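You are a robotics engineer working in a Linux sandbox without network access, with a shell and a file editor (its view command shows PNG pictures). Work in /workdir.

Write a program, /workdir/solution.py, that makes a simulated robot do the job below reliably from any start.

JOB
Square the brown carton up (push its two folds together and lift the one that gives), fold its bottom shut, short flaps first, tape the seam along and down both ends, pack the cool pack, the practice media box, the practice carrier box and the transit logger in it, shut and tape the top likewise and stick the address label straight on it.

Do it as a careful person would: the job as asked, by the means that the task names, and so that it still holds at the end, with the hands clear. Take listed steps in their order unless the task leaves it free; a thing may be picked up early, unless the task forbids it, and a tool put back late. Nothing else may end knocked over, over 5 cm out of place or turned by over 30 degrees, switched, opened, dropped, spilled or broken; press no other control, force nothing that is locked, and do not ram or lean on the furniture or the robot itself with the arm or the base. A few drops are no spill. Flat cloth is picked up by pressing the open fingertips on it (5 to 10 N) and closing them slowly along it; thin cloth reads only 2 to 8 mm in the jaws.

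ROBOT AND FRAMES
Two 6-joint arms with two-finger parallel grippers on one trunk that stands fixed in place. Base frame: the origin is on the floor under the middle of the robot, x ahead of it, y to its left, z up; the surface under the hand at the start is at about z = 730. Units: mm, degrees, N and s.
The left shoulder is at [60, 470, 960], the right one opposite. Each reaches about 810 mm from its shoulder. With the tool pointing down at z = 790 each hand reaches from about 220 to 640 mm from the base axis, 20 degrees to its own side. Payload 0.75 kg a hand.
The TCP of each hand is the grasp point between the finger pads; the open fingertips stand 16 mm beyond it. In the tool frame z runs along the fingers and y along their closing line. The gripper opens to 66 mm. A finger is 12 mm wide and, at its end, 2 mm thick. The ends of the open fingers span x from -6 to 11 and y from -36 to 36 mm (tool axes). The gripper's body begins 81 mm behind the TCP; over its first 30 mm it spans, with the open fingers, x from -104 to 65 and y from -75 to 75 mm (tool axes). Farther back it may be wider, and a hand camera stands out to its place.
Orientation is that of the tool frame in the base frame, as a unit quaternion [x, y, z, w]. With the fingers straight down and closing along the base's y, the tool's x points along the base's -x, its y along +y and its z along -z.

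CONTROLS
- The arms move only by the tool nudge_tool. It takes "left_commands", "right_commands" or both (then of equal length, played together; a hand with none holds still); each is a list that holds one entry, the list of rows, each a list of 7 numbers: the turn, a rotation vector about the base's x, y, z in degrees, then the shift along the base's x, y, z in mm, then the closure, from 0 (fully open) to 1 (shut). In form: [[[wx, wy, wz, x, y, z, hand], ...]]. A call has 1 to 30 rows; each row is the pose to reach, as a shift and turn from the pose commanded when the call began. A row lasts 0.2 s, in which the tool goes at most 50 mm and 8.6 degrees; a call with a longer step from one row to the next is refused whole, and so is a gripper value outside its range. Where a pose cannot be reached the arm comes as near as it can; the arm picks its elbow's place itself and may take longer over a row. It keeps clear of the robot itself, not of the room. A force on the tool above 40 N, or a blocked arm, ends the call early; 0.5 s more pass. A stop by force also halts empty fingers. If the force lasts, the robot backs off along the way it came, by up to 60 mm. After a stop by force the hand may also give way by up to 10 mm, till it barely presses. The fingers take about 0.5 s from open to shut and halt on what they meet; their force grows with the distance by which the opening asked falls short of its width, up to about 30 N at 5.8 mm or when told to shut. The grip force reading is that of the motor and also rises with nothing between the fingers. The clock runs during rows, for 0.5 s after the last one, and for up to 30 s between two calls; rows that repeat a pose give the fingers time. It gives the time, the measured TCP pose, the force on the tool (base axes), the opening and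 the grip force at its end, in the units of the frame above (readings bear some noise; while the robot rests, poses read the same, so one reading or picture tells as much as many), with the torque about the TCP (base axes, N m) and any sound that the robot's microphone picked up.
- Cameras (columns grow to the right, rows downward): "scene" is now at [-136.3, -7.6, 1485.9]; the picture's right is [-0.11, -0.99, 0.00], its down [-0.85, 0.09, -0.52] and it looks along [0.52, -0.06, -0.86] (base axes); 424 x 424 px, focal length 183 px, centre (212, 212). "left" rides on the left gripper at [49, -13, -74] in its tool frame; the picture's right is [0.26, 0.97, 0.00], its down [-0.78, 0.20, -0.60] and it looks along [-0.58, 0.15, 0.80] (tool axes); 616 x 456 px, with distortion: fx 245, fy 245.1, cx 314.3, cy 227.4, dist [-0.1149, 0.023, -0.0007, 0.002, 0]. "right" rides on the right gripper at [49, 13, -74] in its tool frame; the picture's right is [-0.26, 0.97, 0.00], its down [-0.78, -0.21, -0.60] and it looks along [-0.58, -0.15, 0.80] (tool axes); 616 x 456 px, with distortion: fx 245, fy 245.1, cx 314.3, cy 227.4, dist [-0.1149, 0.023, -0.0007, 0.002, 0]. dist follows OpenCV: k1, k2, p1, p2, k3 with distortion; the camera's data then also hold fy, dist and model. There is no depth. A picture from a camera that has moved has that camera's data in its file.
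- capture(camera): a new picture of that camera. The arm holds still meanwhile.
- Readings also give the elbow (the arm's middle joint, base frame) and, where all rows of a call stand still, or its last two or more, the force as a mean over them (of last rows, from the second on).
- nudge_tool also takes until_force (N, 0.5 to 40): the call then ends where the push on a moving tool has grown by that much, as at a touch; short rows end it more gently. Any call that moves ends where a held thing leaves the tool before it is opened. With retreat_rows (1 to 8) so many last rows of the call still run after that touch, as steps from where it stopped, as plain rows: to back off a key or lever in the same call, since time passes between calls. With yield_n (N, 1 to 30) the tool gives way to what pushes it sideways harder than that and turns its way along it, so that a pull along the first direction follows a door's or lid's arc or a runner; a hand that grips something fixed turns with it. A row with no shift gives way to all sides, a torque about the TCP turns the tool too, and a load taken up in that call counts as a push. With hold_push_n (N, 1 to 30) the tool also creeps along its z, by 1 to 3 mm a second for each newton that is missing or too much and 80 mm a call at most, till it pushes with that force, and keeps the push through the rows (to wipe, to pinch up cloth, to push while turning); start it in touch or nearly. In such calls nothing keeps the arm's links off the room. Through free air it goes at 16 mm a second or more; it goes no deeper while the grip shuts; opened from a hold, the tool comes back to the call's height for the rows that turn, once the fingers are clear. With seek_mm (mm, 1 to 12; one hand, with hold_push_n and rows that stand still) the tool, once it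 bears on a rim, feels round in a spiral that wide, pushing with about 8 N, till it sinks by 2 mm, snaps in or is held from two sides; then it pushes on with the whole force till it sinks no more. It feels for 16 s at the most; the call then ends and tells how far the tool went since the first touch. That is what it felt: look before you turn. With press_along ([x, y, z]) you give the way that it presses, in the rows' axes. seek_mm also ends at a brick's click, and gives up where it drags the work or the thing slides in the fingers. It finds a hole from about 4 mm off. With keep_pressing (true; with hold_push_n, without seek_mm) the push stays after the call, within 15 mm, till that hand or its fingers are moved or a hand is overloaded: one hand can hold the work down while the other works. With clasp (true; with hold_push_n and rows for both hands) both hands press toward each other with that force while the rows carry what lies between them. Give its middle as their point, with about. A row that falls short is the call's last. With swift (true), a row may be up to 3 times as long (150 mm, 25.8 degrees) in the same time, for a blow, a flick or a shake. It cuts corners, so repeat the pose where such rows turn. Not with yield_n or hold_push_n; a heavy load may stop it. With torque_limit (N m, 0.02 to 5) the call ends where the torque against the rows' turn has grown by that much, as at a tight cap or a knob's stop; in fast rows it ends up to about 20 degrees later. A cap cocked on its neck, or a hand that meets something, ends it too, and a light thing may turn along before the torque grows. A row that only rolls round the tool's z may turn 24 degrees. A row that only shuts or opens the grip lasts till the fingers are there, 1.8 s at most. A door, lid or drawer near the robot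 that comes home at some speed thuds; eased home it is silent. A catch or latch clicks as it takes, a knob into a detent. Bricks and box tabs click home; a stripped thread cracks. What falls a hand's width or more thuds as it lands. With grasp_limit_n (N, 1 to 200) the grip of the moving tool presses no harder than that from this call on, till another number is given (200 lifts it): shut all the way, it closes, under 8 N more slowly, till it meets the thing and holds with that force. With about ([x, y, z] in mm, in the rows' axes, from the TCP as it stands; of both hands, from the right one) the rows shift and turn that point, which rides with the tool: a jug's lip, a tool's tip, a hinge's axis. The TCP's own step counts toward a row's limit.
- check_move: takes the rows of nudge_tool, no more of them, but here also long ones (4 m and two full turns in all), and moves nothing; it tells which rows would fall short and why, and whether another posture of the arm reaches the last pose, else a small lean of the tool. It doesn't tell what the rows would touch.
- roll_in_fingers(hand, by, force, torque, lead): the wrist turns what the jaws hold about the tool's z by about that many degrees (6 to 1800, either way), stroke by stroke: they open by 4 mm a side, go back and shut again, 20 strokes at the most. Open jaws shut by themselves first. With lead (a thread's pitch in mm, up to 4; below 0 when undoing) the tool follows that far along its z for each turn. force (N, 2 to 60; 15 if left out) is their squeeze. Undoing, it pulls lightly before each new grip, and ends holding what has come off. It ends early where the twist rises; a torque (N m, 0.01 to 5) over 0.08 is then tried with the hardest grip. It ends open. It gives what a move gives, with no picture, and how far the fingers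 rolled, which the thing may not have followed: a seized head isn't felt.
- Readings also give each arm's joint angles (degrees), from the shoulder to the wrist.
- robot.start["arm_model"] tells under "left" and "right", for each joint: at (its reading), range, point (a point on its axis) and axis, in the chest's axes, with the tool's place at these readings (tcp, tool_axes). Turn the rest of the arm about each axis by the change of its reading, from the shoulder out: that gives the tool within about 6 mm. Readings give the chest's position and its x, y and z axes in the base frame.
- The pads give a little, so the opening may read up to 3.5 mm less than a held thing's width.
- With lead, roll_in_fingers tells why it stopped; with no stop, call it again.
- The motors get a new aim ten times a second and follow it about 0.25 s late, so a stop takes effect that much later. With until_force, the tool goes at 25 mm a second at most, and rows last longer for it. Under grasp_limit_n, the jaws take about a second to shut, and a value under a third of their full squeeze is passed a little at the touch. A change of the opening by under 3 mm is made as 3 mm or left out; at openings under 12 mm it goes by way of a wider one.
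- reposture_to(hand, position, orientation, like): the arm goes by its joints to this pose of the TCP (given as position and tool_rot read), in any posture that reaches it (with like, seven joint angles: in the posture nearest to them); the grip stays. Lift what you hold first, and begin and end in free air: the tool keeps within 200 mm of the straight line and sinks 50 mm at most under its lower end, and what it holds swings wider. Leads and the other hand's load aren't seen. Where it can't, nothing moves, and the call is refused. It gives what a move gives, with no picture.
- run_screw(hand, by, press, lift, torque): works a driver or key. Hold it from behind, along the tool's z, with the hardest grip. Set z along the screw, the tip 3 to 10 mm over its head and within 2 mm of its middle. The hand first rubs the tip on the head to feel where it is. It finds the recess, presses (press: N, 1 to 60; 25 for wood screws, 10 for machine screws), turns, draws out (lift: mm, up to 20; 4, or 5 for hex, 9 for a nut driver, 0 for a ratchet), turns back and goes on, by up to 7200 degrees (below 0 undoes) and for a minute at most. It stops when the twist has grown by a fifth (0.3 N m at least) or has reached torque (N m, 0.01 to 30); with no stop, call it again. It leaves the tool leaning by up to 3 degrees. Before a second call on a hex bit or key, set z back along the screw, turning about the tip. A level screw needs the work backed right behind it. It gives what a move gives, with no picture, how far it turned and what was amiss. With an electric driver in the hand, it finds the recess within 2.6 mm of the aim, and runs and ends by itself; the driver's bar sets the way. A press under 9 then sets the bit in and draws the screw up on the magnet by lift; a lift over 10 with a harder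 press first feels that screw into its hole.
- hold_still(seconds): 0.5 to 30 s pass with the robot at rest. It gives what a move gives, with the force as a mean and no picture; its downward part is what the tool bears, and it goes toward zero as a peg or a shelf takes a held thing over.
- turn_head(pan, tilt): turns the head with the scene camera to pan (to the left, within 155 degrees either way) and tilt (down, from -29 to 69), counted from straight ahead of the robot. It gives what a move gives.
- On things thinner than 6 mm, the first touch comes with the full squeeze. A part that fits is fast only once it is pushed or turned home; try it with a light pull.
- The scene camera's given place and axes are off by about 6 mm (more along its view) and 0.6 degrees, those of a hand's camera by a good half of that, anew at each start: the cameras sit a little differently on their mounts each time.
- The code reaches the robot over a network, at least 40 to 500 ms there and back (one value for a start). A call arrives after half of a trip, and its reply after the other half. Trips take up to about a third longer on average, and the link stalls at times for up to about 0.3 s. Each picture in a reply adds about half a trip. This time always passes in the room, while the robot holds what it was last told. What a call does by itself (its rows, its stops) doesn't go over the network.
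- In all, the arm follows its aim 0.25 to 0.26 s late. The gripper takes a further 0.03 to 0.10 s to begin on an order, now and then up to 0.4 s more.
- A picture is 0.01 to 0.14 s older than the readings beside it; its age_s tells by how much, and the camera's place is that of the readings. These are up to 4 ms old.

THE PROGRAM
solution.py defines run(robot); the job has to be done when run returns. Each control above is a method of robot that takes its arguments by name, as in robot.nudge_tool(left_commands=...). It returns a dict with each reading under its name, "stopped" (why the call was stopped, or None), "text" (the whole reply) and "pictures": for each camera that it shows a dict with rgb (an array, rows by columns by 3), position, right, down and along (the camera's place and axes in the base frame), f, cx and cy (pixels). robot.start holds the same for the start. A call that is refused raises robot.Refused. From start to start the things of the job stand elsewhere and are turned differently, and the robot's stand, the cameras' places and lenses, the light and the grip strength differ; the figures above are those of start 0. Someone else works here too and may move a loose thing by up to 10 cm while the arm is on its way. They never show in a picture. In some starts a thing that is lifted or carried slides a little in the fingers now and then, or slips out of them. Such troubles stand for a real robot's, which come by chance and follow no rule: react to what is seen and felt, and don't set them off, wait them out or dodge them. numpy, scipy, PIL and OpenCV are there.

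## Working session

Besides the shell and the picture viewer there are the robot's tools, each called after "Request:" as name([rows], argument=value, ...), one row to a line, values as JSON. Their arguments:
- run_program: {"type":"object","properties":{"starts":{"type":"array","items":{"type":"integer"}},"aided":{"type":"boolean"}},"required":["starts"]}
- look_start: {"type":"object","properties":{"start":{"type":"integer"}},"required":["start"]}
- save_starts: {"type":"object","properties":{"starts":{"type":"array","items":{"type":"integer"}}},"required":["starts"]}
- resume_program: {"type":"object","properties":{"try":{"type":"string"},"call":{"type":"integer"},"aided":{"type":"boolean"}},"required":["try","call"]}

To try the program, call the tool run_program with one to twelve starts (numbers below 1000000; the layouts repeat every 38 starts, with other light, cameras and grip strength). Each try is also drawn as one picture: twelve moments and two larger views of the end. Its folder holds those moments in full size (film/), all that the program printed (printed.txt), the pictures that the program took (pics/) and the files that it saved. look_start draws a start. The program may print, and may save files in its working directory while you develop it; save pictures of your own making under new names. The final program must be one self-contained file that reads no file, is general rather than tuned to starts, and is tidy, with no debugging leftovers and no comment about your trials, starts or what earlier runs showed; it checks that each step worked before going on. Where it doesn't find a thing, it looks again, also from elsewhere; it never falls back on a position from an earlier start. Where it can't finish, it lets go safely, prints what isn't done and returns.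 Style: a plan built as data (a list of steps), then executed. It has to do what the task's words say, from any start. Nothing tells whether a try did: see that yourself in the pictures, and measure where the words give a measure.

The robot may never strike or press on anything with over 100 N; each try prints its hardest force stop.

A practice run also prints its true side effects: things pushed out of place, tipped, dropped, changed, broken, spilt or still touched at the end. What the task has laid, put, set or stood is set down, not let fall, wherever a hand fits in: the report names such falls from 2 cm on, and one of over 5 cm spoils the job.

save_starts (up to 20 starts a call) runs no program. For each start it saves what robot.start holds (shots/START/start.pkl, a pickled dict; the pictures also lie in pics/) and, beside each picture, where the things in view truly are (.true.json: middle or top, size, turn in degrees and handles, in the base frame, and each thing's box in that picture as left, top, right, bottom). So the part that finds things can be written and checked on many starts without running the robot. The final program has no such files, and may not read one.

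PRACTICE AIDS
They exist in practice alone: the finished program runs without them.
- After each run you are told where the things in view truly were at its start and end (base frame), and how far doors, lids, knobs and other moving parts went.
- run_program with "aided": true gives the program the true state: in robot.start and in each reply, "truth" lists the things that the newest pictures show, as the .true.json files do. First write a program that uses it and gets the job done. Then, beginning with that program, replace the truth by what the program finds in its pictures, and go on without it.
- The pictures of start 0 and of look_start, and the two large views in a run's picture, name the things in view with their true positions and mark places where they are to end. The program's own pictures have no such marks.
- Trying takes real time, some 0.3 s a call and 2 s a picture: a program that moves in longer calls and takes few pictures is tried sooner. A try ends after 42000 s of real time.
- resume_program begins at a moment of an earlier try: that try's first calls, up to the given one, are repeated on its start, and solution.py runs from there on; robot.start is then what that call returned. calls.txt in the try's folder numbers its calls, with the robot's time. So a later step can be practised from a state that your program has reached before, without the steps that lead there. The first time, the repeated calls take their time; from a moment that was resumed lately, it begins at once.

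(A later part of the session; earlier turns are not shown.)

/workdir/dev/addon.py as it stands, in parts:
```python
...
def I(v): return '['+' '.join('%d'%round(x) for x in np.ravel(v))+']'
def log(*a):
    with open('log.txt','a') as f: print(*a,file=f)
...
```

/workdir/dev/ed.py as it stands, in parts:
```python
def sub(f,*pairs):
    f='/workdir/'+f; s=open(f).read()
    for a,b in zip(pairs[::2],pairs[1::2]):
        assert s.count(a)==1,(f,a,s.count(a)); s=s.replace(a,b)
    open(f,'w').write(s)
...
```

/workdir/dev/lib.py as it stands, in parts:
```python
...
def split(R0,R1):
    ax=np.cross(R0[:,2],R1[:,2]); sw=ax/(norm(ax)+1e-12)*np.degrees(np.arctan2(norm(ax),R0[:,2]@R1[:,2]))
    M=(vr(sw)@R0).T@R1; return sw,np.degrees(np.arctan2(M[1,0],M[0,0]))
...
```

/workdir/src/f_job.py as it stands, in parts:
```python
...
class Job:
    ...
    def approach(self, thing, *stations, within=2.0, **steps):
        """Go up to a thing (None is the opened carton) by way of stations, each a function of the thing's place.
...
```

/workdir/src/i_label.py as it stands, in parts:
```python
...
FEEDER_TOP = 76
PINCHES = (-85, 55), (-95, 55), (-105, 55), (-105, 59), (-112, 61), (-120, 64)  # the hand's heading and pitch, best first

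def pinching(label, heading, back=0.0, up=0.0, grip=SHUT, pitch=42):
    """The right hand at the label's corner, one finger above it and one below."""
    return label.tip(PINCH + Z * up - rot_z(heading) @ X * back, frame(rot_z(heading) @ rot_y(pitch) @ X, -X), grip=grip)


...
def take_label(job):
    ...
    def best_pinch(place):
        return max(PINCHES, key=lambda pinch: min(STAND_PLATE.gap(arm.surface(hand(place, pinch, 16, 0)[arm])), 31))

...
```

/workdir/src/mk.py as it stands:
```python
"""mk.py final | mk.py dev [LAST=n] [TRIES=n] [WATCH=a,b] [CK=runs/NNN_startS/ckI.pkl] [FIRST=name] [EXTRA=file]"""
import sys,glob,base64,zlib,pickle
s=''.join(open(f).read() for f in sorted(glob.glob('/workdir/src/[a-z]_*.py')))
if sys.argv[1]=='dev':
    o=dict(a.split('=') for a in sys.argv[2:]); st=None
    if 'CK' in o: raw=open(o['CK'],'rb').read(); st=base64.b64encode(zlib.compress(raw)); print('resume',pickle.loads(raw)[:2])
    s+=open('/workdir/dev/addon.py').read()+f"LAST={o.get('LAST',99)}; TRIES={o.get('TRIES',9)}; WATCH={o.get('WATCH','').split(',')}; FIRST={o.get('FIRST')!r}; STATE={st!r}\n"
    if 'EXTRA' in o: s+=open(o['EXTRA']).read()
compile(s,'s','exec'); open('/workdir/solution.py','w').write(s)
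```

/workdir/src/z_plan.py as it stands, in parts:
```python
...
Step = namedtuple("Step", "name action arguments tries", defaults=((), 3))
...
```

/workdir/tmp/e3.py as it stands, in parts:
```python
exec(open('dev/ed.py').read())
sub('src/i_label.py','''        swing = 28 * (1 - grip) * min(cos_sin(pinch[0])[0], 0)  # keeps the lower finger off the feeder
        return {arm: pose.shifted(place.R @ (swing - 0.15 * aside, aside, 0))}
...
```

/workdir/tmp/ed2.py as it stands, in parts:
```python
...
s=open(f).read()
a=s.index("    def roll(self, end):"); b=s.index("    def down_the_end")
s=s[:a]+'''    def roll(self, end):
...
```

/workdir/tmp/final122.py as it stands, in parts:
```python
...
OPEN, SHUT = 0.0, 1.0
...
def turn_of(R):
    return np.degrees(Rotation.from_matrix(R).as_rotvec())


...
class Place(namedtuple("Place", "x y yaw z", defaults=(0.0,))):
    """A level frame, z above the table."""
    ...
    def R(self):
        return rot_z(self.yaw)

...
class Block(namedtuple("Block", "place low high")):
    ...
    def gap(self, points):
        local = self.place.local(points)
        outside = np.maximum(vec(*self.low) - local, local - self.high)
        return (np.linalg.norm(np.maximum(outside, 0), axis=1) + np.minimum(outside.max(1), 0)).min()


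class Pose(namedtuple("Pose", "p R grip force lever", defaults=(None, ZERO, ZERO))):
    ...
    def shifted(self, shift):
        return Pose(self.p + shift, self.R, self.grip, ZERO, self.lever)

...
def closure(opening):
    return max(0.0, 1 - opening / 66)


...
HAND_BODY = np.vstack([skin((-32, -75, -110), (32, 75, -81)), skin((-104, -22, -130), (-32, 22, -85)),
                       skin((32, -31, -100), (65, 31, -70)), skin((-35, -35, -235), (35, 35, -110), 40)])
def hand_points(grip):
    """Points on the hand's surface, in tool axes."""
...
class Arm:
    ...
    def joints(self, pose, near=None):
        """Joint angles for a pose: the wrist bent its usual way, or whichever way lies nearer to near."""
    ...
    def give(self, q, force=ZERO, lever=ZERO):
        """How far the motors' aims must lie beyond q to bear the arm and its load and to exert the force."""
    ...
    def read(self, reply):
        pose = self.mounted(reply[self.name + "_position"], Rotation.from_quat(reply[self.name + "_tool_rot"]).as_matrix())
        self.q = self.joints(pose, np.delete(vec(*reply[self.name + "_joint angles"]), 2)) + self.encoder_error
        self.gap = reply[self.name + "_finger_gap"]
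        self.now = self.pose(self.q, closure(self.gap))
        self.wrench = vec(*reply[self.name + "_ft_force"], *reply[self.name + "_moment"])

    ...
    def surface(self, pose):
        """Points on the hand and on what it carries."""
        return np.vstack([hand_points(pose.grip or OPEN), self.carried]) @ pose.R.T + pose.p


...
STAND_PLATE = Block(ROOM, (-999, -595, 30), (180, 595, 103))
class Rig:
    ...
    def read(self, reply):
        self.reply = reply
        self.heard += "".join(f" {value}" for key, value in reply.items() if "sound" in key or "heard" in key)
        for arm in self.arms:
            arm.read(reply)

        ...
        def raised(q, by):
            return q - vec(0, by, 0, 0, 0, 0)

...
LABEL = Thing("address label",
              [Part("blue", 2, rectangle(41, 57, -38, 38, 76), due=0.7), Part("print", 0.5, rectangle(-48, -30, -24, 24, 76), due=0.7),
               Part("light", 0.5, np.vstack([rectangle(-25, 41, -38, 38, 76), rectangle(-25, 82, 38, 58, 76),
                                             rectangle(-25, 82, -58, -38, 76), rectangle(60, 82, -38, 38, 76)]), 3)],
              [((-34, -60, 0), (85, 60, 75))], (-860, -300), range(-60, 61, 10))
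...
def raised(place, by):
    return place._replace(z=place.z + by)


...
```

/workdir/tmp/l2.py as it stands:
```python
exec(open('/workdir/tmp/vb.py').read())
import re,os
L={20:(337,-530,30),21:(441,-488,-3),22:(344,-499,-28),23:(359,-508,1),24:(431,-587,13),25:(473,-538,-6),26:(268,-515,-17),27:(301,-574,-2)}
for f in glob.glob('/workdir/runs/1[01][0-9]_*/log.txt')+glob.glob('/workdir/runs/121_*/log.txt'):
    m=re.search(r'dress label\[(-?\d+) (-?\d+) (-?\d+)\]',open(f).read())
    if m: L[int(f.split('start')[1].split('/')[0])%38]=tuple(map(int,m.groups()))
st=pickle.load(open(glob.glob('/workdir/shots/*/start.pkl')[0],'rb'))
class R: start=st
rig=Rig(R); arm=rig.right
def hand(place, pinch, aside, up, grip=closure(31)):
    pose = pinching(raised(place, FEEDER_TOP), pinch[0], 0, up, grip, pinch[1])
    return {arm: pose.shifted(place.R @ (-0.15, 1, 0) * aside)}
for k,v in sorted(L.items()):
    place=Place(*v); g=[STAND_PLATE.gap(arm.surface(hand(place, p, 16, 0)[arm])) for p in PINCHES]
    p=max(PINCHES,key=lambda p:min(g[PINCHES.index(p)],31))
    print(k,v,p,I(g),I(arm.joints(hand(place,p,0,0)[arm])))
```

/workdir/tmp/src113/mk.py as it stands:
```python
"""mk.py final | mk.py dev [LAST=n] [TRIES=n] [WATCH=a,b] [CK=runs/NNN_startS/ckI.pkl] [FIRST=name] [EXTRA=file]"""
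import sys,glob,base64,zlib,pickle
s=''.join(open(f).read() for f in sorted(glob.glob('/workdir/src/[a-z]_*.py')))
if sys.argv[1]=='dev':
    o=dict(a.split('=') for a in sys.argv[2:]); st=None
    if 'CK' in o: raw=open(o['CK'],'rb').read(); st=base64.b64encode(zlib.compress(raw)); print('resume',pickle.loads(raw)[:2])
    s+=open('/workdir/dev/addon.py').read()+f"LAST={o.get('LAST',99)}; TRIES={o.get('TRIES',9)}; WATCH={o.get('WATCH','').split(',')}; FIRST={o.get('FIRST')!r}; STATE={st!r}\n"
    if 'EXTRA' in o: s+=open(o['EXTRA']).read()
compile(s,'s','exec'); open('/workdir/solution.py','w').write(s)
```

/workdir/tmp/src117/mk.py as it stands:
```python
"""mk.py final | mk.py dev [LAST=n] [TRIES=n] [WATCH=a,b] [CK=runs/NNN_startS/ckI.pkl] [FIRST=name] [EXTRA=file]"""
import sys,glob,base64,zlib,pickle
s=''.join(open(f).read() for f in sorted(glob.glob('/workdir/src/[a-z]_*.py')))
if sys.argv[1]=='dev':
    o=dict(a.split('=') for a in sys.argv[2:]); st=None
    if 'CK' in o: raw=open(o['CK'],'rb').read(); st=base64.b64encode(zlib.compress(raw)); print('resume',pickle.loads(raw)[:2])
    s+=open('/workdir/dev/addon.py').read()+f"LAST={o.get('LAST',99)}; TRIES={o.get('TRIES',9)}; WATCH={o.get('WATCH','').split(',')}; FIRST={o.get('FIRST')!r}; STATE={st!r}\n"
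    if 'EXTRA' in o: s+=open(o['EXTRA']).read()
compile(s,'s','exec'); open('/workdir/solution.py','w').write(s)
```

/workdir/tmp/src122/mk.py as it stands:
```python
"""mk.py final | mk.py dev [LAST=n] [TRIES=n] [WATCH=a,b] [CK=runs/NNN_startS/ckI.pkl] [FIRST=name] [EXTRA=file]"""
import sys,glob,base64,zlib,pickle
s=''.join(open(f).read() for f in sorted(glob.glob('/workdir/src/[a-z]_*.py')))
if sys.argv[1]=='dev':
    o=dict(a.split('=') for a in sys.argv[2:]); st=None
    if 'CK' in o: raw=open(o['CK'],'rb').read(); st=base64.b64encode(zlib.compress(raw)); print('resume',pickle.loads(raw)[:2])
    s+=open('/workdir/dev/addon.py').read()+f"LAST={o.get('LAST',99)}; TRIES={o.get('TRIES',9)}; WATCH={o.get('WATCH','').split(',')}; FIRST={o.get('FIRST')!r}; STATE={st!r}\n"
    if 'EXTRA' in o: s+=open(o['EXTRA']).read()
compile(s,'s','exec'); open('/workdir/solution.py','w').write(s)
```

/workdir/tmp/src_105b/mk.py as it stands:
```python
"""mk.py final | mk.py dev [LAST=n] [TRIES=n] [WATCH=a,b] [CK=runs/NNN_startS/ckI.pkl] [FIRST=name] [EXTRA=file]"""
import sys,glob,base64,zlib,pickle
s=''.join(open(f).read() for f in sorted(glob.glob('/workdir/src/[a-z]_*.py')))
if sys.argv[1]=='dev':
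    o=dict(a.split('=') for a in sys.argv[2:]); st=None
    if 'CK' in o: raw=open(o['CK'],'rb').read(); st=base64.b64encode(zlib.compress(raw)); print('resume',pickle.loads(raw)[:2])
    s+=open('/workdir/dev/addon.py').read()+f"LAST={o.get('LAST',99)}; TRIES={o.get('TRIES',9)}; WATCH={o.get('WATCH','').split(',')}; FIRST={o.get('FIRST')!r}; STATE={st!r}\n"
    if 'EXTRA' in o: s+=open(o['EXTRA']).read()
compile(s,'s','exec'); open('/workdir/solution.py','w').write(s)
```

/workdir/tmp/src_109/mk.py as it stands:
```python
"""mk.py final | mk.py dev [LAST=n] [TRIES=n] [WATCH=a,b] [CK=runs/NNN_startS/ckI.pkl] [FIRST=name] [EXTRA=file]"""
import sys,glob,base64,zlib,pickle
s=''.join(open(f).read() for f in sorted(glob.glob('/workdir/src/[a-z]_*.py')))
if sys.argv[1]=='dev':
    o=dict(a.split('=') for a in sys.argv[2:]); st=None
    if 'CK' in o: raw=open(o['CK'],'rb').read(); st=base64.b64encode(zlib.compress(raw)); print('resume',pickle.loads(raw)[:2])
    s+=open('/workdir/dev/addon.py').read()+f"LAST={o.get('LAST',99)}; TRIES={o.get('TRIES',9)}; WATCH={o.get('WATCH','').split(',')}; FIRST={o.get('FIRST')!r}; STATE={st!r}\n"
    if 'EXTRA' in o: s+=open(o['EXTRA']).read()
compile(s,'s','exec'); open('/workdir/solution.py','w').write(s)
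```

```bash
cd /workdir && cat > tmp/l5.py <<'E'
exec(open('/workdir/tmp/l2.py').read().split('for k,v in sorted')[0])
place=Place(328,-534,30.5)
for aside in (16,12):
  for h in (-100,-105,-110,-115,-120):
    print(aside,h,[round(STAND_PLATE.gap(arm.surface(hand(place,(h,p),aside,-1)[arm]))) for p in (55,58,61,64,67)])
P=hand_points(closure(31)); pose=hand(place,(-105,58),16,-1)[arm]; S=arm.surface(pose)
g=[STAND_PLATE.gap(s[None]) for s in S]
for i in np.argsort(g)[:5]: print(I(P[i]),I(S[i]),round(g[i]))
print(HAND_BODY.tolist())
E
python3 tmp/l5.py
```

```text
16 -100 [12, 18, 24, 30, 35]
16 -105 [16, 21, 27, 32, 37]
16 -110 [20, 25, 30, 35, 40]
16 -115 [25, 29, 34, 38, 43]
16 -120 [30, 34, 38, 42, 46]
12 -100 [14, 19, 25, 30, 36]
12 -105 [18, 23, 28, 33, 38]
12 -110 [22, 26, 31, 36, 41]
12 -115 [27, 31, 35, 39, 44]
12 -120 [32, 35, 39, 43, 47]
[32 75 -81] [189 -437 852] 21
[16 75 -81] [203 -430 850] 29
[32 75 -96] [187 -429 865] 32
[32 58 -81] [196 -449 861] 32
[28 42 -58] [211 -472 850] 35
[[-32.0, -75.0, -110.0], [-32.0, -75.0, -95.5], [-32.0, -75.0, -81.0], [-32.0, -58.33333333333333, -110.0], [-32.0, -58.33333333333333, -95.5], [-32.0, -58.33333333333333, -81.0], [-32.0, -41.666666666666664, -110.0], [-32.0, -41.666666666666664, -95.5], [-32.0, -41.666666666666664, -81.0], [-32.0, -25.0, -110.0], [-32.0, -25.0, -95.5], [-32.0, -25.0, -81.0], [-32.0, -8.333333333333329, -110.0], [-32.0, -8.333333333333329, -95.5], [-32.0, -8.333333333333329, -81.0], [-32.0, 8.333333333333343, -110.0], [-32.0, 8.333333333333343, -95.5], [-32.0, 8.333333333333343, -81.0], [-32.0, 25.0, -110.0], [-32.0, 25.0, -95.5], [-32.0, 25.0, -81.0], [-32.0, 41.66666666666667, -110.0], [-32.0, 41.66666666666667, -95.5], [-32.0, 41.66666666666667, -81.0], [-32.0, 58.33333333333334, -110.0], [-32.0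, 58.33333333333334, -95.5], [-32.0, 58.33333333333334, -81.0], [-32.0, 75.0, -110.0], [-32.0, 75.0, -95.5], [-32.0, 75.0, -81.0], [-16.0, -75.0, -110.0], [-16.0, -75.0, -95.5], [-16.0, -75.0, -81.0], [-16.0, -58.33333333333333, -110.0], [-16.0, -58.33333333333333, -81.0], [-16.0, -41.666666666666664, -110.0], [-16.0, -41.666666666666664, -81.0], [-16.0, -25.0, -110.0], [-16.0, -25.0, -81.0], [-16.0, -8.333333333333329, -110.0], [-16.0, -8.333333333333329, -81.0], [-16.0, 8.333333333333343, -110.0], [-16.0, 8.333333333333343, -81.0], [-16.0, 25.0, -110.0], [-16.0, 25.0, -81.0], [-16.0, 41.66666666666667, -110.0], [-16.0, 41.66666666666667, -81.0], [-16.0, 58.33333333333334, -110.0], [-16.0, 58.33333333333334, -81.0], [-16.0, 75.0, -110.0], [-16.0, 75.0, -95.5], [-16.0, 75.0, -81.0], [0.0, -75.0, -110.0], [0.0, -75.0, -95.5], [0.0, -75.0, -81.0], [0.0, -58.33333333333333, -110.0], [0.0, -58.33333333333333, -81.0], [0.0, -41.666666666666664, -110.0], [0.0, -41.666666666666664, -81.0], [0.0, -25.0, -110.0], [0.0, -25.0, -81.0], [0.0, -8.333333333333329, -110.0], [0.0, -8.333333333333329, -81.0], [0.0, 8.333333333333343, -110.0], [0.0, 8.333333333333343, -81.0], [0.0, 25.0, -110.0], [0.0, 25.0, -81.0], [0.0, 41.66666666666667, -110.0], [0.0, 41.66666666666667, -81.0], [0.0, 58.33333333333334, -110.0], [0.0, 58.33333333333334, -81.0], [0.0, 75.0, -110.0], [0.0, 75.0, -95.5], [0.0, 75.0, -81.0], [16.0, -75.0, -110.0], [16.0, -75.0, -95.5], [16.0, -75.0, -81.0], [16.0, -58.33333333333333, -110.0], [16.0, -58.33333333333333, -81.0], [16.0, -41.666666666666664, -110.0], [16.0, -41.666666666666664, -81.0], [16.0, -25.0, -110.0], [16.0, -25.0, -81.0], [16.0, -8.333333333333329, -110.0], [16.0, -8.333333333333329, -81.0], [16.0, 8.333333333333343, -110.0], [16.0, 8.333333333333343,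 -81.0], [16.0, 25.0, -110.0], [16.0, 25.0, -81.0], [16.0, 41.66666666666667, -110.0], [16.0, 41.66666666666667, -81.0], [16.0, 58.33333333333334, -110.0], [16.0, 58.33333333333334, -81.0], [16.0, 75.0, -110.0], [16.0, 75.0, -95.5], [16.0, 75.0, -81.0], [32.0, -75.0, -110.0], [32.0, -75.0, -95.5], [32.0, -75.0, -81.0], [32.0, -58.33333333333333, -110.0], [32.0, -58.33333333333333, -95.5], [32.0, -58.33333333333333, -81.0], [32.0, -41.666666666666664, -110.0], [32.0, -41.666666666666664, -95.5], [32.0, -41.666666666666664, -81.0], [32.0, -25.0, -110.0], [32.0, -25.0, -95.5], [32.0, -25.0, -81.0], [32.0, -8.333333333333329, -110.0], [32.0, -8.333333333333329, -95.5], [32.0, -8.333333333333329, -81.0], [32.0, 8.333333333333343, -110.0], [32.0, 8.333333333333343, -95.5], [32.0, 8.333333333333343, -81.0], [32.0, 25.0, -110.0], [32.0, 25.0, -95.5], [32.0, 25.0, -81.0], [32.0, 41.66666666666667, -110.0], [32.0, 41.66666666666667, -95.5], [32.0, 41.66666666666667, -81.0], [32.0, 58.33333333333334, -110.0], [32.0, 58.33333333333334, -95.5], [32.0, 58.33333333333334, -81.0], [32.0, 75.0, -110.0], [32.0, 75.0, -95.5], [32.0, 75.0, -81.0], [-104.0, -22.0, -130.0], [-104.0, -22.0, -115.0], [-104.0, -22.0, -100.0], [-104.0, -22.0, -85.0], [-104.0, -7.333333333333334, -130.0], [-104.0, -7.333333333333334, -115.0], [-104.0, -7.333333333333334, -100.0], [-104.0, -7.333333333333334, -85.0], [-104.0, 7.333333333333332, -130.0], [-104.0, 7.333333333333332, -115.0], [-104.0, 7.333333333333332, -100.0], [-104.0, 7.333333333333332, -85.0], [-104.0, 22.0, -130.0], [-104.0, 22.0, -115.0], [-104.0, 22.0, -100.0], [-104.0, 22.0, -85.0], [-89.6, -22.0, -130.0], [-89.6, -22.0, -115.0], [-89.6, -22.0, -100.0], [-89.6, -22.0, -85.0], [-89.6, -7.333333333333334, -130.0], [-89.6, -7.333333333333334, -85.0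], [-89.6, 7.333333333333332, -130.0], [-89.6, 7.333333333333332, -85.0], [-89.6, 22.0, -130.0], [-89.6, 22.0, -115.0], [-89.6, 22.0, -100.0], [-89.6, 22.0, -85.0], [-75.2, -22.0, -130.0], [-75.2, -22.0, -115.0], [-75.2, -22.0, -100.0], [-75.2, -22.0, -85.0], [-75.2, -7.333333333333334, -130.0], [-75.2, -7.333333333333334, -85.0], [-75.2, 7.333333333333332, -130.0], [-75.2, 7.333333333333332, -85.0], [-75.2, 22.0, -130.0], [-75.2, 22.0, -115.0], [-75.2, 22.0, -100.0], [-75.2, 22.0, -85.0], [-60.8, -22.0, -130.0], [-60.8, -22.0, -115.0], [-60.8, -22.0, -100.0], [-60.8, -22.0, -85.0], [-60.8, -7.333333333333334, -130.0], [-60.8, -7.333333333333334, -85.0], [-60.8, 7.333333333333332, -130.0], [-60.8, 7.333333333333332, -85.0], [-60.8, 22.0, -130.0], [-60.8, 22.0, -115.0], [-60.8, 22.0, -100.0], [-60.8, 22.0, -85.0], [-46.4, -22.0, -130.0], [-46.4, -22.0, -115.0], [-46.4, -22.0, -100.0], [-46.4, -22.0, -85.0], [-46.4, -7.333333333333334, -130.0], [-46.4, -7.333333333333334, -85.0], [-46.4, 7.333333333333332, -130.0], [-46.4, 7.333333333333332, -85.0], [-46.4, 22.0, -130.0], [-46.4, 22.0, -115.0], [-46.4, 22.0, -100.0], [-46.4, 22.0, -85.0], [-32.0, -22.0, -130.0], [-32.0, -22.0, -115.0], [-32.0, -22.0, -100.0], [-32.0, -22.0, -85.0], [-32.0, -7.333333333333334, -130.0], [-32.0, -7.333333333333334, -115.0], [-32.0, -7.333333333333334, -100.0], [-32.0, -7.333333333333334, -85.0], [-32.0, 7.333333333333332, -130.0], [-32.0, 7.333333333333332, -115.0], [-32.0, 7.333333333333332, -100.0], [-32.0, 7.333333333333332, -85.0], [-32.0, 22.0, -130.0], [-32.0, 22.0, -115.0], [-32.0, 22.0, -100.0], [-32.0, 22.0, -85.0], [32.0, -31.0, -100.0], [32.0, -31.0, -85.0], [32.0, -31.0, -70.0], [32.0, -15.5, -100.0], [32.0, -15.5, -85.0], [32.0, -15.5, -70.0], [32.0, 0.0, -100.0], [32.0, 0.0, -85.0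], [32.0, 0.0, -70.0], [32.0, 15.5, -100.0], [32.0, 15.5, -85.0], [32.0, 15.5, -70.0], [32.0, 31.0, -100.0], [32.0, 31.0, -85.0], [32.0, 31.0, -70.0], [48.5, -31.0, -100.0], [48.5, -31.0, -85.0], [48.5, -31.0, -70.0], [48.5, -15.5, -100.0], [48.5, -15.5, -70.0], [48.5, 0.0, -100.0], [48.5, 0.0, -70.0], [48.5, 15.5, -100.0], [48.5, 15.5, -70.0], [48.5, 31.0, -100.0], [48.5, 31.0, -85.0], [48.5, 31.0, -70.0], [65.0, -31.0, -100.0], [65.0, -31.0, -85.0], [65.0, -31.0, -70.0], [65.0, -15.5, -100.0], [65.0, -15.5, -85.0], [65.0, -15.5, -70.0], [65.0, 0.0, -100.0], [65.0, 0.0, -85.0], [65.0, 0.0, -70.0], [65.0, 15.5, -100.0], [65.0, 15.5, -85.0], [65.0, 15.5, -70.0], [65.0, 31.0, -100.0], [65.0, 31.0, -85.0], [65.0, 31.0, -70.0], [-35.0, -35.0, -235.0], [-35.0, -35.0, -203.75], [-35.0, -35.0, -172.5], [-35.0, -35.0, -141.25], [-35.0, -35.0, -110.0], [-35.0, 0.0, -235.0], [-35.0, 0.0, -203.75], [-35.0, 0.0, -172.5], [-35.0, 0.0, -141.25], [-35.0, 0.0, -110.0], [-35.0, 35.0, -235.0], [-35.0, 35.0, -203.75], [-35.0, 35.0, -172.5], [-35.0, 35.0, -141.25], [-35.0, 35.0, -110.0], [0.0, -35.0, -235.0], [0.0, -35.0, -203.75], [0.0, -35.0, -172.5], [0.0, -35.0, -141.25], [0.0, -35.0, -110.0], [0.0, 0.0, -235.0], [0.0, 0.0, -110.0], [0.0, 35.0, -235.0], [0.0, 35.0, -203.75], [0.0, 35.0, -172.5], [0.0, 35.0, -141.25], [0.0, 35.0, -110.0], [35.0, -35.0, -235.0], [35.0, -35.0, -203.75], [35.0, -35.0, -172.5], [35.0, -35.0, -141.25], [35.0, -35.0, -110.0], [35.0, 0.0, -235.0], [35.0, 0.0, -203.75], [35.0, 0.0, -172.5], [35.0, 0.0, -141.25], [35.0, 0.0, -110.0], [35.0, 35.0, -235.0], [35.0, 35.0, -203.75], [35.0, 35.0, -172.5], [35.0, 35.0, -141.25], [35.0, 35.0, -110.0]]
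```

```bash
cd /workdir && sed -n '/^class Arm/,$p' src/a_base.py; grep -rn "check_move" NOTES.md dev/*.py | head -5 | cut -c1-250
```

```text
class Arm:
    """Kinematics, calibration and servo model of one arm. Its joint angles and poses are the true ones."""

    def __init__(self, name):
        self.name = name
        self.side = 1 if name == "left" else -1
        self.shoulder = self.given_shoulder = vec(60, 470 * self.side, 960)
        self.tilt = np.eye(3)
        self.encoder_error = np.zeros(6)
        self.slack = np.zeros(6)
        self.bias = np.zeros(6)
        self.load, self.carried = NO_LOAD  # weight and where it acts, and points on the carried thing, in tool axes
        self.q = self.now = self.gap = self.wrench = None  # as measured
        self.goal = self.goal_q = None  # as wanted
        self.drive = self.aim = None  # as told to the motors, without and with the allowance for friction
        self.doubt = 1.0  # how far the aim is in doubt, from 0 to 1

    def chain(self, q):
        """The TCP's position and axes, and each joint's axis and a point on it."""
        s = -self.side
        waist = self.tilt @ rot_z(s * q[0])
        forearm = waist @ rot_y(q[1] + q[2])
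        rolled = forearm @ rot_z(s * q[3])
        R = rolled @ rot_y(q[4]) @ rot_z(s * q[5])
        elbow = self.shoulder + (waist @ rot_y(q[1] + ELBOW_KINK))[:, 2] * UPPER_ARM
        wrist = elbow + forearm[:, 2] * FOREARM
        axes = np.array([s * Z, waist[:, 1], waist[:, 1], s * forearm[:, 2], rolled[:, 1], s * R[:, 2]])
        return wrist + R[:, 2] * HAND, R, axes, np.array([self.shoulder, self.shoulder, elbow, elbow, wrist, wrist])

    def pose(self, q, grip=None):
        return Pose(*self.chain(q)[:2], grip)

    def joints(self, pose, near=None):
        """Joint angles for a pose: the wrist bent its usual way, or whichever way lies nearer to near."""
        s = -self.side
        wrist = (pose.p - pose.R[:, 2] * HAND - self.shoulder) @ self.tilt
        waist = bearing(wrist[1], wrist[0])
        cosine = (wrist @ wrist - UPPER_ARM ** 2 - FOREARM ** 2) / (2 * UPPER_ARM * FOREARM)
        elbow = np.degrees(np.arccos(np.clip(cosine, -1, 0.985)))
        c, n = cos_sin(elbow)
        lean = bearing(np.hypot(*wrist[:2]), wrist[2]) - bearing(FOREARM * n, UPPER_ARM + FOREARM * c)
        M = (self.tilt @ rot_z(waist) @ rot_y(lean + elbow)).T @ pose.R
        bend = np.degrees(np.arccos(np.clip(M[2, 2], -1, 1)))
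        ways = [vec(s * waist, lean - ELBOW_KINK, elbow + ELBOW_KINK, s * bearing(w * M[1, 2], w * M[0, 2]),
                    w * bend, s * bearing(w * M[2, 1], -w * M[2, 0])) for w in (1, -1)]
        return ways[0] if near is None else min(ways, key=lambda q: abs(q - near).sum())

    def margin(self, q):
        """Degrees to the nearest joint limit, or to a stretched arm."""
        read = q - self.encoder_error
        return min((read - JOINT_RANGE[:, 0]).min(), (JOINT_RANGE[:, 1] - read).min(), q[2] - ELBOW_KINK - 16)

    def give(self, q, force=ZERO, lever=ZERO):
        """How far the motors' aims must lie beyond q to bear the arm and its load and to exert the force."""
        p, R, axes, pivots = self.chain(q)
        shoulder, elbow, wrist = pivots[::2]

        def torque(point, push):
            return (np.cross(point - pivots, push) * axes).sum(1) / 1000

        masses = ((1, 0.79, shoulder + 0.74 * (elbow - shoulder)), (3, 0.73, elbow + 0.62 * (wrist - elbow)),
                  (5, 0.91, wrist + R @ vec(-16, 0, 93)))
        weight = sum(torque(point, Z * 9.81 * mass) * (np.arange(6) <= joint) for joint, mass, point in masses)
        effort = torque(p + R @ lever, force) + torque(p + R @ self.load[1], Z * self.load[0])
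        return JOINT_SAG * weight + np.degrees(effort / JOINT_STIFFNESS)

    def mounted(self, p, R):
        """A pose as the robot gives it, moved along with the error of the arm's mount."""
        return Pose(self.shoulder + self.tilt @ (p - self.given_shoulder), self.tilt @ R)

    def read(self, reply):
        pose = self.mounted(reply[self.name + "_position"], Rotation.from_quat(reply[self.name + "_tool_rot"]).as_matrix())
        self.q = self.joints(pose, np.delete(vec(*reply[self.name + "_joint angles"]), 2)) + self.encoder_error
        self.gap = reply[self.name + "_finger_gap"]
        self.now = self.pose(self.q, closure(self.gap))
        self.wrench = vec(*reply[self.name + "_ft_force"], *reply[self.name + "_moment"])

    def find_aim(self):
        """Work out the motors' present aims from the torque that they make."""
        p, _, axes, pivots = self.chain(self.q - self.encoder_error)
        torque = ((np.cross(p - pivots, self.wrench[:3]) / 1000 + self.wrench[3:]) * axes).sum(1)
        unloaded = self.give(self.q, -Z * self.load[0], self.load[1])
        self.aim = self.q - self.encoder_error + unloaded - np.degrees(torque / JOINT_STIFFNESS)
        self.bias, self.doubt = np.zeros(6), 0.9

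    def refine_aim(self):
        """After a long move through free air, what the arm has missed tells where its aim truly is."""
        self.aim = self.aim + self.doubt * np.clip(self.q - self.goal_q - self.bias, -2, 2)
        self.doubt = max(self.doubt / (1 + self.doubt), 0.1)

    def start_afresh(self, grip):
        self.goal, self.goal_q = self.now.gripping(grip), self.q
        self.drive = self.q - self.encoder_error + self.give(self.q)

    def command(self, q, pose):
        """The motors' aims and the closure that bring the arm to q and have it do what the pose says."""
        drive = q - self.encoder_error + self.give(q, pose.force, pose.lever)
        self.slack = np.clip(self.slack + (drive - self.drive) / 0.15, -1, 1)
        self.drive, self.goal, self.goal_q = drive, pose, q
        return np.clip(drive + self.slack * JOINT_FRICTION + self.bias, *JOINT_RANGE.T), pose.grip

    def miss(self):
        """How far the fingertips and the carried thing are from where they should be."""
        points = np.vstack([corners((0, -35, FINGER), (0, 35, FINGER)), self.carried])
        return np.linalg.norm(points @ (self.now.R - self.goal.R).T + self.now.p - self.goal.p, axis=1).max()

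    def surface(self, pose):
        """Points on the hand and on what it carries."""
        return np.vstack([hand_points(pose.grip or OPEN), self.carried]) @ pose.R.T + pose.p
```

```bash
cd /workdir && cat > dev/x_chk.py <<'E'
def chk(job):
    rig,arm=job.rig,job.rig.right
    def hand(place, pinch, aside, up, grip=closure(31)):
        pose = pinching(raised(place, FEEDER_TOP), pinch[0], 0, up, grip, pinch[1])
        return {arm: pose.shifted(place.R @ (-0.15, 1, 0) * aside)}
    place = job.approach(LABEL, lambda place: hand(place, (-100, 62), -10, 115, OPEN))
    shown=set()
    for pl in (place,Place(286,-544,-6),Place(309,-579,4)):
      for h in (-85,-95,-105):
        out=[]
        for p in (49,52,55,58):
            rows=[]; o=arm.pose(arm.aim)
            for up in (45,20,-1):
                pose=hand(pl,(h,p),16,up)[arm]; q=arm.joints(pose,arm.goal_q); a=arm.pose(q-arm.encoder_error+arm.give(q))
                rows.append([float(v) for v in (*turn_of(a.R@o.R.T),*(a.p-o.p),pose.grip)])
            t=SPY.r.check_move(right_commands=[rows])['text']; k='short by' in t
            if k not in shown: shown.add(k); log('TEXT',t[:500])
            out.append('%d:%s'%(STAND_PLATE.gap(arm.surface(pose)),t.split('short by')[1][:7] if k else 'ok'))
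        log('CHK',I(pl[:3]),h,out)
PLAN=[PLAN[0],Step('a',chk)]
E
python3 src/mk.py dev TRIES=1 EXTRA=dev/x_chk.py
```

```text
(no output)
```

Request:
run_program(starts=[20,58], aided=true)

```text
start 20: the program ran to its end; ended at 69 s after 66 calls; force stops 0; side effects: none; picture: runs/124_start20/film.png
truly, at the start (base frame, mm): brown carton middle [333.0, 26.0, 732.0], turned -90.0 degrees; cool pack middle [517.0, 219.0, 742.0], turned -71.0 degrees; brown carton inside top [288.0, 26.0, 808.0], turned -90.0 degrees; practice media box middle [355.0, 281.0, 749.0], turned 91.0 degrees; practice carrier box middle [247.0, 283.0, 743.0], turned -115.0 degrees; transit logger middle [337.0, 457.0, 739.0], turned -117.0 degrees; address label middle [337.0, -530.0, 806.0], turned -60.0 degrees; brown carton back wall middle [332.0, -124.0, 741.0], turned to 178.0 degrees (shut 90.0, open 0.0); brown carton left wall middle [333.0, 61.0, 738.0], turned to 2.0 degrees (shut 90.0, open 0.0); brown carton back top flap middle [421.0, -125.0, 741.0], turned to 0.0 degrees (shut 90.0, open 0.0); brown carton front top flap middle [422.0, 25.0, 732.0], turned to 0.0 degrees (shut 90.0, open 0.0); brown carton left top flap middle [418.0, 60.0, 738.0], turned to 0.0 degrees (shut 90.0, open 0.0); brown carton back bottom flap middle [243.0, -124.0, 741.0], turned to 0.0 degrees (shut 90.0, open 0.0); brown carton front bottom flap middle [244.0, 26.0, 732.0], turned to 0.0 degrees (shut 90.0, open 0.0); brown carton left bottom flap middle [248.0, 61.0, 738.0], turned to 0.0 degrees (shut 90.0, open 0.0); blue tape gun middle [363.0, -329.0, 759.0], turned 8.0 degrees
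truly, at the end (base frame, mm): brown carton middle [333.0, 26.0, 732.0], turned -90.0 degrees; cool pack middle [517.0, 219.0, 742.0], turned -71.0 degrees; brown carton inside top [288.0, 26.0, 808.0], turned -90.0 degrees; practice media box middle [355.0, 281.0, 749.0], turned 91.0 degrees; practice carrier box middle [247.0, 283.0, 743.0], turned -115.0 degrees; transit logger middle [337.0, 457.0, 739.0], turned -117.0 degrees; address label middle [337.0, -530.0, 806.0], turned -60.0 degrees; label feeder middle [359.0, -517.0, 767.0], turned -60.0 degrees; blue tape gun middle [363.0, -329.0, 759.0], turned 8.0 degrees; brown carton left wall middle [333.0, 61.0, 738.0], turned to 2.0 degrees (shut 90.0, open 0.0); brown carton left top flap middle [418.0, 60.0, 738.0], turned to 0.0 degrees (shut 90.0, open 0.0); brown carton left bottom flap middle [248.0, 61.0, 738.0], turned to 0.0 degrees (shut 90.0, open 0.0); brown carton front top flap middle [422.0, 25.0, 732.0], turned to 0.0 degrees (shut 90.0, open 0.0); brown carton front bottom flap middle [244.0, 26.0, 732.0], turned to 0.0 degrees (shut 90.0, open 0.0)
truly, parts that move: brown carton back wall turns from 90 (shut) to 0 (open) degrees: 178 at the start, 178 to 178 on the way, 178 at the end; brown carton left wall turns from 90 (shut) to 0 (open) degrees: 2 at the start, 2 to 2 on the way, 2 at the end; brown carton back top flap turns from 90 (shut) to 0 (open) degrees: 0 at the start, 0 to 0 on the way, 0 at the end; brown carton front top flap turns from 90 (shut) to 0 (open) degrees: 0 at the start, 0 to 0 on the way, 0 at the end; brown carton left top flap turns from 90 (shut) to 0 (open) degrees: 0 at the start, 0 to 0 on the way, 0 at the end; brown carton back bottom flap turns from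 90 (shut) to 0 (open) degrees: 0 at the start, 0 to 0 on the way, 0 at the end; brown carton front bottom flap turns from 90 (shut) to 0 (open) degrees: 0 at the start, 0 to 0 on the way, 0 at the end; brown carton left bottom flap turns from 90 (shut) to 0 (open) degrees: 0 at the start, 0 to 0 on the way, 0 at the end

start 58: the program ran to its end; ended at 62 s after 66 calls; force stops 0; side effects: none; picture: runs/124_start58/film.png
truly, at the start (base frame, mm): brown carton middle [333.0, 26.0, 732.0], turned -90.0 degrees; cool pack middle [517.0, 219.0, 742.0], turned -71.0 degrees; brown carton inside top [288.0, 26.0, 808.0], turned -90.0 degrees; practice media box middle [355.0, 281.0, 749.0], turned 91.0 degrees; practice carrier box middle [247.0, 283.0, 743.0], turned -115.0 degrees; transit logger middle [337.0, 457.0, 739.0], turned -117.0 degrees; address label middle [337.0, -530.0, 806.0], turned -60.0 degrees; brown carton front bottom flap middle [244.0, 26.0, 732.0], turned to 0.0 degrees (shut 90.0, open 0.0); brown carton back bottom flap middle [243.0, -124.0, 741.0], turned to 0.0 degrees (shut 90.0, open 0.0); brown carton back wall middle [332.0, -124.0, 741.0], turned to 178.0 degrees (shut 90.0, open 0.0); brown carton left bottom flap middle [248.0, 61.0, 738.0], turned to 0.0 degrees (shut 90.0, open 0.0); brown carton left wall middle [333.0, 61.0, 738.0], turned to 2.0 degrees (shut 90.0, open 0.0); brown carton front top flap middle [422.0, 25.0, 732.0], turned to 0.0 degrees (shut 90.0, open 0.0); brown carton back top flap middle [421.0, -125.0, 741.0], turned to 0.0 degrees (shut 90.0, open 0.0); brown carton left top flap middle [418.0, 60.0, 738.0], turned to 0.0 degrees (shut 90.0, open 0.0); blue tape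 gun middle [363.0, -329.0, 759.0], turned 8.0 degrees
truly, at the end (base frame, mm): brown carton middle [333.0, 26.0, 732.0], turned -90.0 degrees; cool pack middle [517.0, 219.0, 742.0], turned -71.0 degrees; brown carton inside top [288.0, 26.0, 808.0], turned -90.0 degrees; practice media box middle [355.0, 281.0, 749.0], turned 91.0 degrees; practice carrier box middle [247.0, 283.0, 743.0], turned -115.0 degrees; transit logger middle [337.0, 457.0, 739.0], turned -117.0 degrees; address label middle [337.0, -530.0, 806.0], turned -60.0 degrees; label feeder middle [359.0, -517.0, 767.0], turned -60.0 degrees; blue tape gun middle [363.0, -329.0, 759.0], turned 8.0 degrees; brown carton left wall middle [333.0, 61.0, 738.0], turned to 2.0 degrees (shut 90.0, open 0.0); brown carton left top flap middle [418.0, 60.0, 738.0], turned to 0.0 degrees (shut 90.0, open 0.0); brown carton left bottom flap middle [248.0, 61.0, 738.0], turned to 0.0 degrees (shut 90.0, open 0.0); brown carton front top flap middle [422.0, 25.0, 732.0], turned to 0.0 degrees (shut 90.0, open 0.0); brown carton front bottom flap middle [244.0, 26.0, 732.0], turned to 0.0 degrees (shut 90.0, open 0.0)
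truly, parts that move: brown carton front bottom flap turns from 90 (shut) to 0 (open) degrees: 0 at the start, 0 to 0 on the way, 0 at the end; brown carton back bottom flap turns from 90 (shut) to 0 (open) degrees: 0 at the start, 0 to 0 on the way, 0 at the end; brown carton back wall turns from 90 (shut) to 0 (open) degrees: 178 at the start, 178 to 178 on the way, 178 at the end; brown carton left bottom flap turns from 90 (shut) to 0 (open) degrees: 0 at the start, 0 to 0 on the way, 0 at the end; brown carton left wall turns from 90 (shut) to 0 (open) degrees: 2 at the start, 2 to 2 on the way, 2 at the end; brown carton front top flap turns from 90 (shut) to 0 (open) degrees: 0 at the start, 0 to 0 on the way, 0 at the end; brown carton back top flap turns from 90 (shut) to 0 (open) degrees: 0 at the start, 0 to 0 on the way, 0 at the end; brown carton left top flap turns from 90 (shut) to 0 (open) degrees: 0 at the start, 0 to 0 on the way, 0 at the end
```

```bash
cd /workdir && for s in 20 58; do echo S$s; grep -A1 "TEXT" runs/124_start$s/log.txt | cut -c1-500;  grep "CHK\|!!" runs/124_start$s/log.txt; done
```

```text
S20
TEXT right hand would fall short: row 3 (row 3: the arm would meet the robot's body; short by 7.0 mm and 0.0 degrees; no clear posture reaches the last pose from here; it does with the tool turned by [-13.0, 1.0, -8.0] degrees about the base axes)
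TEXT every row is in reach
CHK [328 -533 32] -85 ['-5: 7.0 mm', '1:ok', '7:ok', '13:ok']
CHK [328 -533 32] -85 ['-5: 7.0 mm', '1:ok', '7:ok', '13:ok']
CHK [328 -533 32] -95 ['-2:ok', '3:ok', '9:ok', '15:ok']
CHK [328 -533 32] -105 ['5:ok', '9:ok', '14:ok', '20:ok']
CHK [286 -544 -6] -85 ['13:ok', '17:ok', '22:ok', '26:ok']
CHK [286 -544 -6] -95 ['20:ok', '24:ok', '28:ok', '31:ok']
CHK [286 -544 -6] -105 ['31:ok', '33:ok', '36:ok', '39:ok']
CHK [309 -579 4] -85 ['13:ok', '17:ok', '22:ok', '26:ok']
CHK [309 -579 4] -95 ['21:ok', '25:ok', '28:ok', '32:ok']
CHK [309 -579 4] -105 ['31:ok', '34:ok', '37:ok', '40:ok']
S58
TEXT every row is in reach
CHK [329 -534 32] -85 ['-5:ok', '1:ok', '7:ok', '13:ok']
CHK [329 -534 32] -85 ['-5:ok', '1:ok', '7:ok', '13:ok']
CHK [329 -534 32] -95 ['-2:ok', '3:ok', '9:ok', '15:ok']
CHK [329 -534 32] -105 ['6:ok', '10:ok', '15:ok', '20:ok']
CHK [286 -544 -6] -85 ['13:ok', '17:ok', '22:ok', '26:ok']
CHK [286 -544 -6] -95 ['20:ok', '24:ok', '28:ok', '31:ok']
CHK [286 -544 -6] -105 ['31:ok', '33:ok', '36:ok', '39:ok']
CHK [309 -579 4] -85 ['13:ok', '17:ok', '22:ok', '26:ok']
CHK [309 -579 4] -95 ['21:ok', '25:ok', '28:ok', '32:ok']
CHK [309 -579 4] -105 ['31:ok', '34:ok', '37:ok', '40:ok']
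```

```bash
cd /workdir && cat > tmp/e4.py <<'E'
exec(open('dev/ed.py').read())
sub('src/i_label.py','(-105, 59), (-112, 61), (-120, 64)','(-105, 60), (-115, 62)','[arm])), 31))','[arm])), 13))')
E
python3 tmp/e4.py; sed -n '/^def take_label/,/^def stick/p' src/i_label.py; python3 src/mk.py dev TRIES=5
```

```text
def take_label(job):
    rig, arm = job.rig, job.rig.right

    def hand(place, pinch, aside, up, grip=closure(31)):
        pose = pinching(raised(place, FEEDER_TOP), pinch[0], 0, up, grip, pinch[1])
        return {arm: pose.shifted(place.R @ (-0.15, 1, 0) * aside)}

    def best_pinch(place):
        return max(PINCHES, key=lambda pinch: min(STAND_PLATE.gap(arm.surface(hand(place, pinch, 16, 0)[arm])), 13))

    place = job.approach(LABEL, lambda place: hand(place, (best_pinch(place)[0], 62), -10, 115, OPEN))
    pinch = best_pinch(place)
    rig.move(hand(place, pinch, 16, 45), hand(place, pinch, 16, 22), speed=14)
    rig.settle(arm)
    rig.move(hand(place, pinch, 16, -1), hand(place, pinch, -1, -1.5), speed=5)
    rig.move(hand(place, pinch, -1, -1.5, closure(16)), hand(place, pinch, 0, 3, SHUT), hold=5)
    rig.move(hand(place, pinch, 0, 125, SHUT), speed=7)
    top = place.world([[(x, y, FEEDER_TOP) for x in range(-20, 31, 3)] for y in range(-42, 43, 3)])
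    if np.mean([sample(evidence(view, "light"), view, top) > 0 for view in rig.look("scene", arm)]) > 0.2:
        raise Trouble("the address label has stayed on its feeder")
    job.held[arm] = LABEL, place, pinch[0]
    arm.carried = corners((0, -55, -80), (85, 25, 0)) @ place.R.T @ arm.goal.R + Z * FINGER


def return_label(job):
    """If the label is still in the hand, lay it on its feeder and open the fingers."""
    rig, arm = job.rig, job.rig.right
    if arm in job.held and job.held[arm][0] is LABEL:
        _, place, heading = job.held[arm]
        feeder = raised(place, FEEDER_TOP)
        way = [{arm: hanging(feeder, heading, share)} for share in np.linspace(1, 0, 9)]
        job.travel({arm: hanging(feeder, heading, 1, 45)}, speed=20, turn=4)
        rig.move(*way, speed=5)
        job.release(arm)
        rig.move(*({arm: pinching(feeder, heading, back, up, 0.75)} for back, up in ((0, 14), (45, 18), (45, 120))), speed=6)


def stick_label(job):
```

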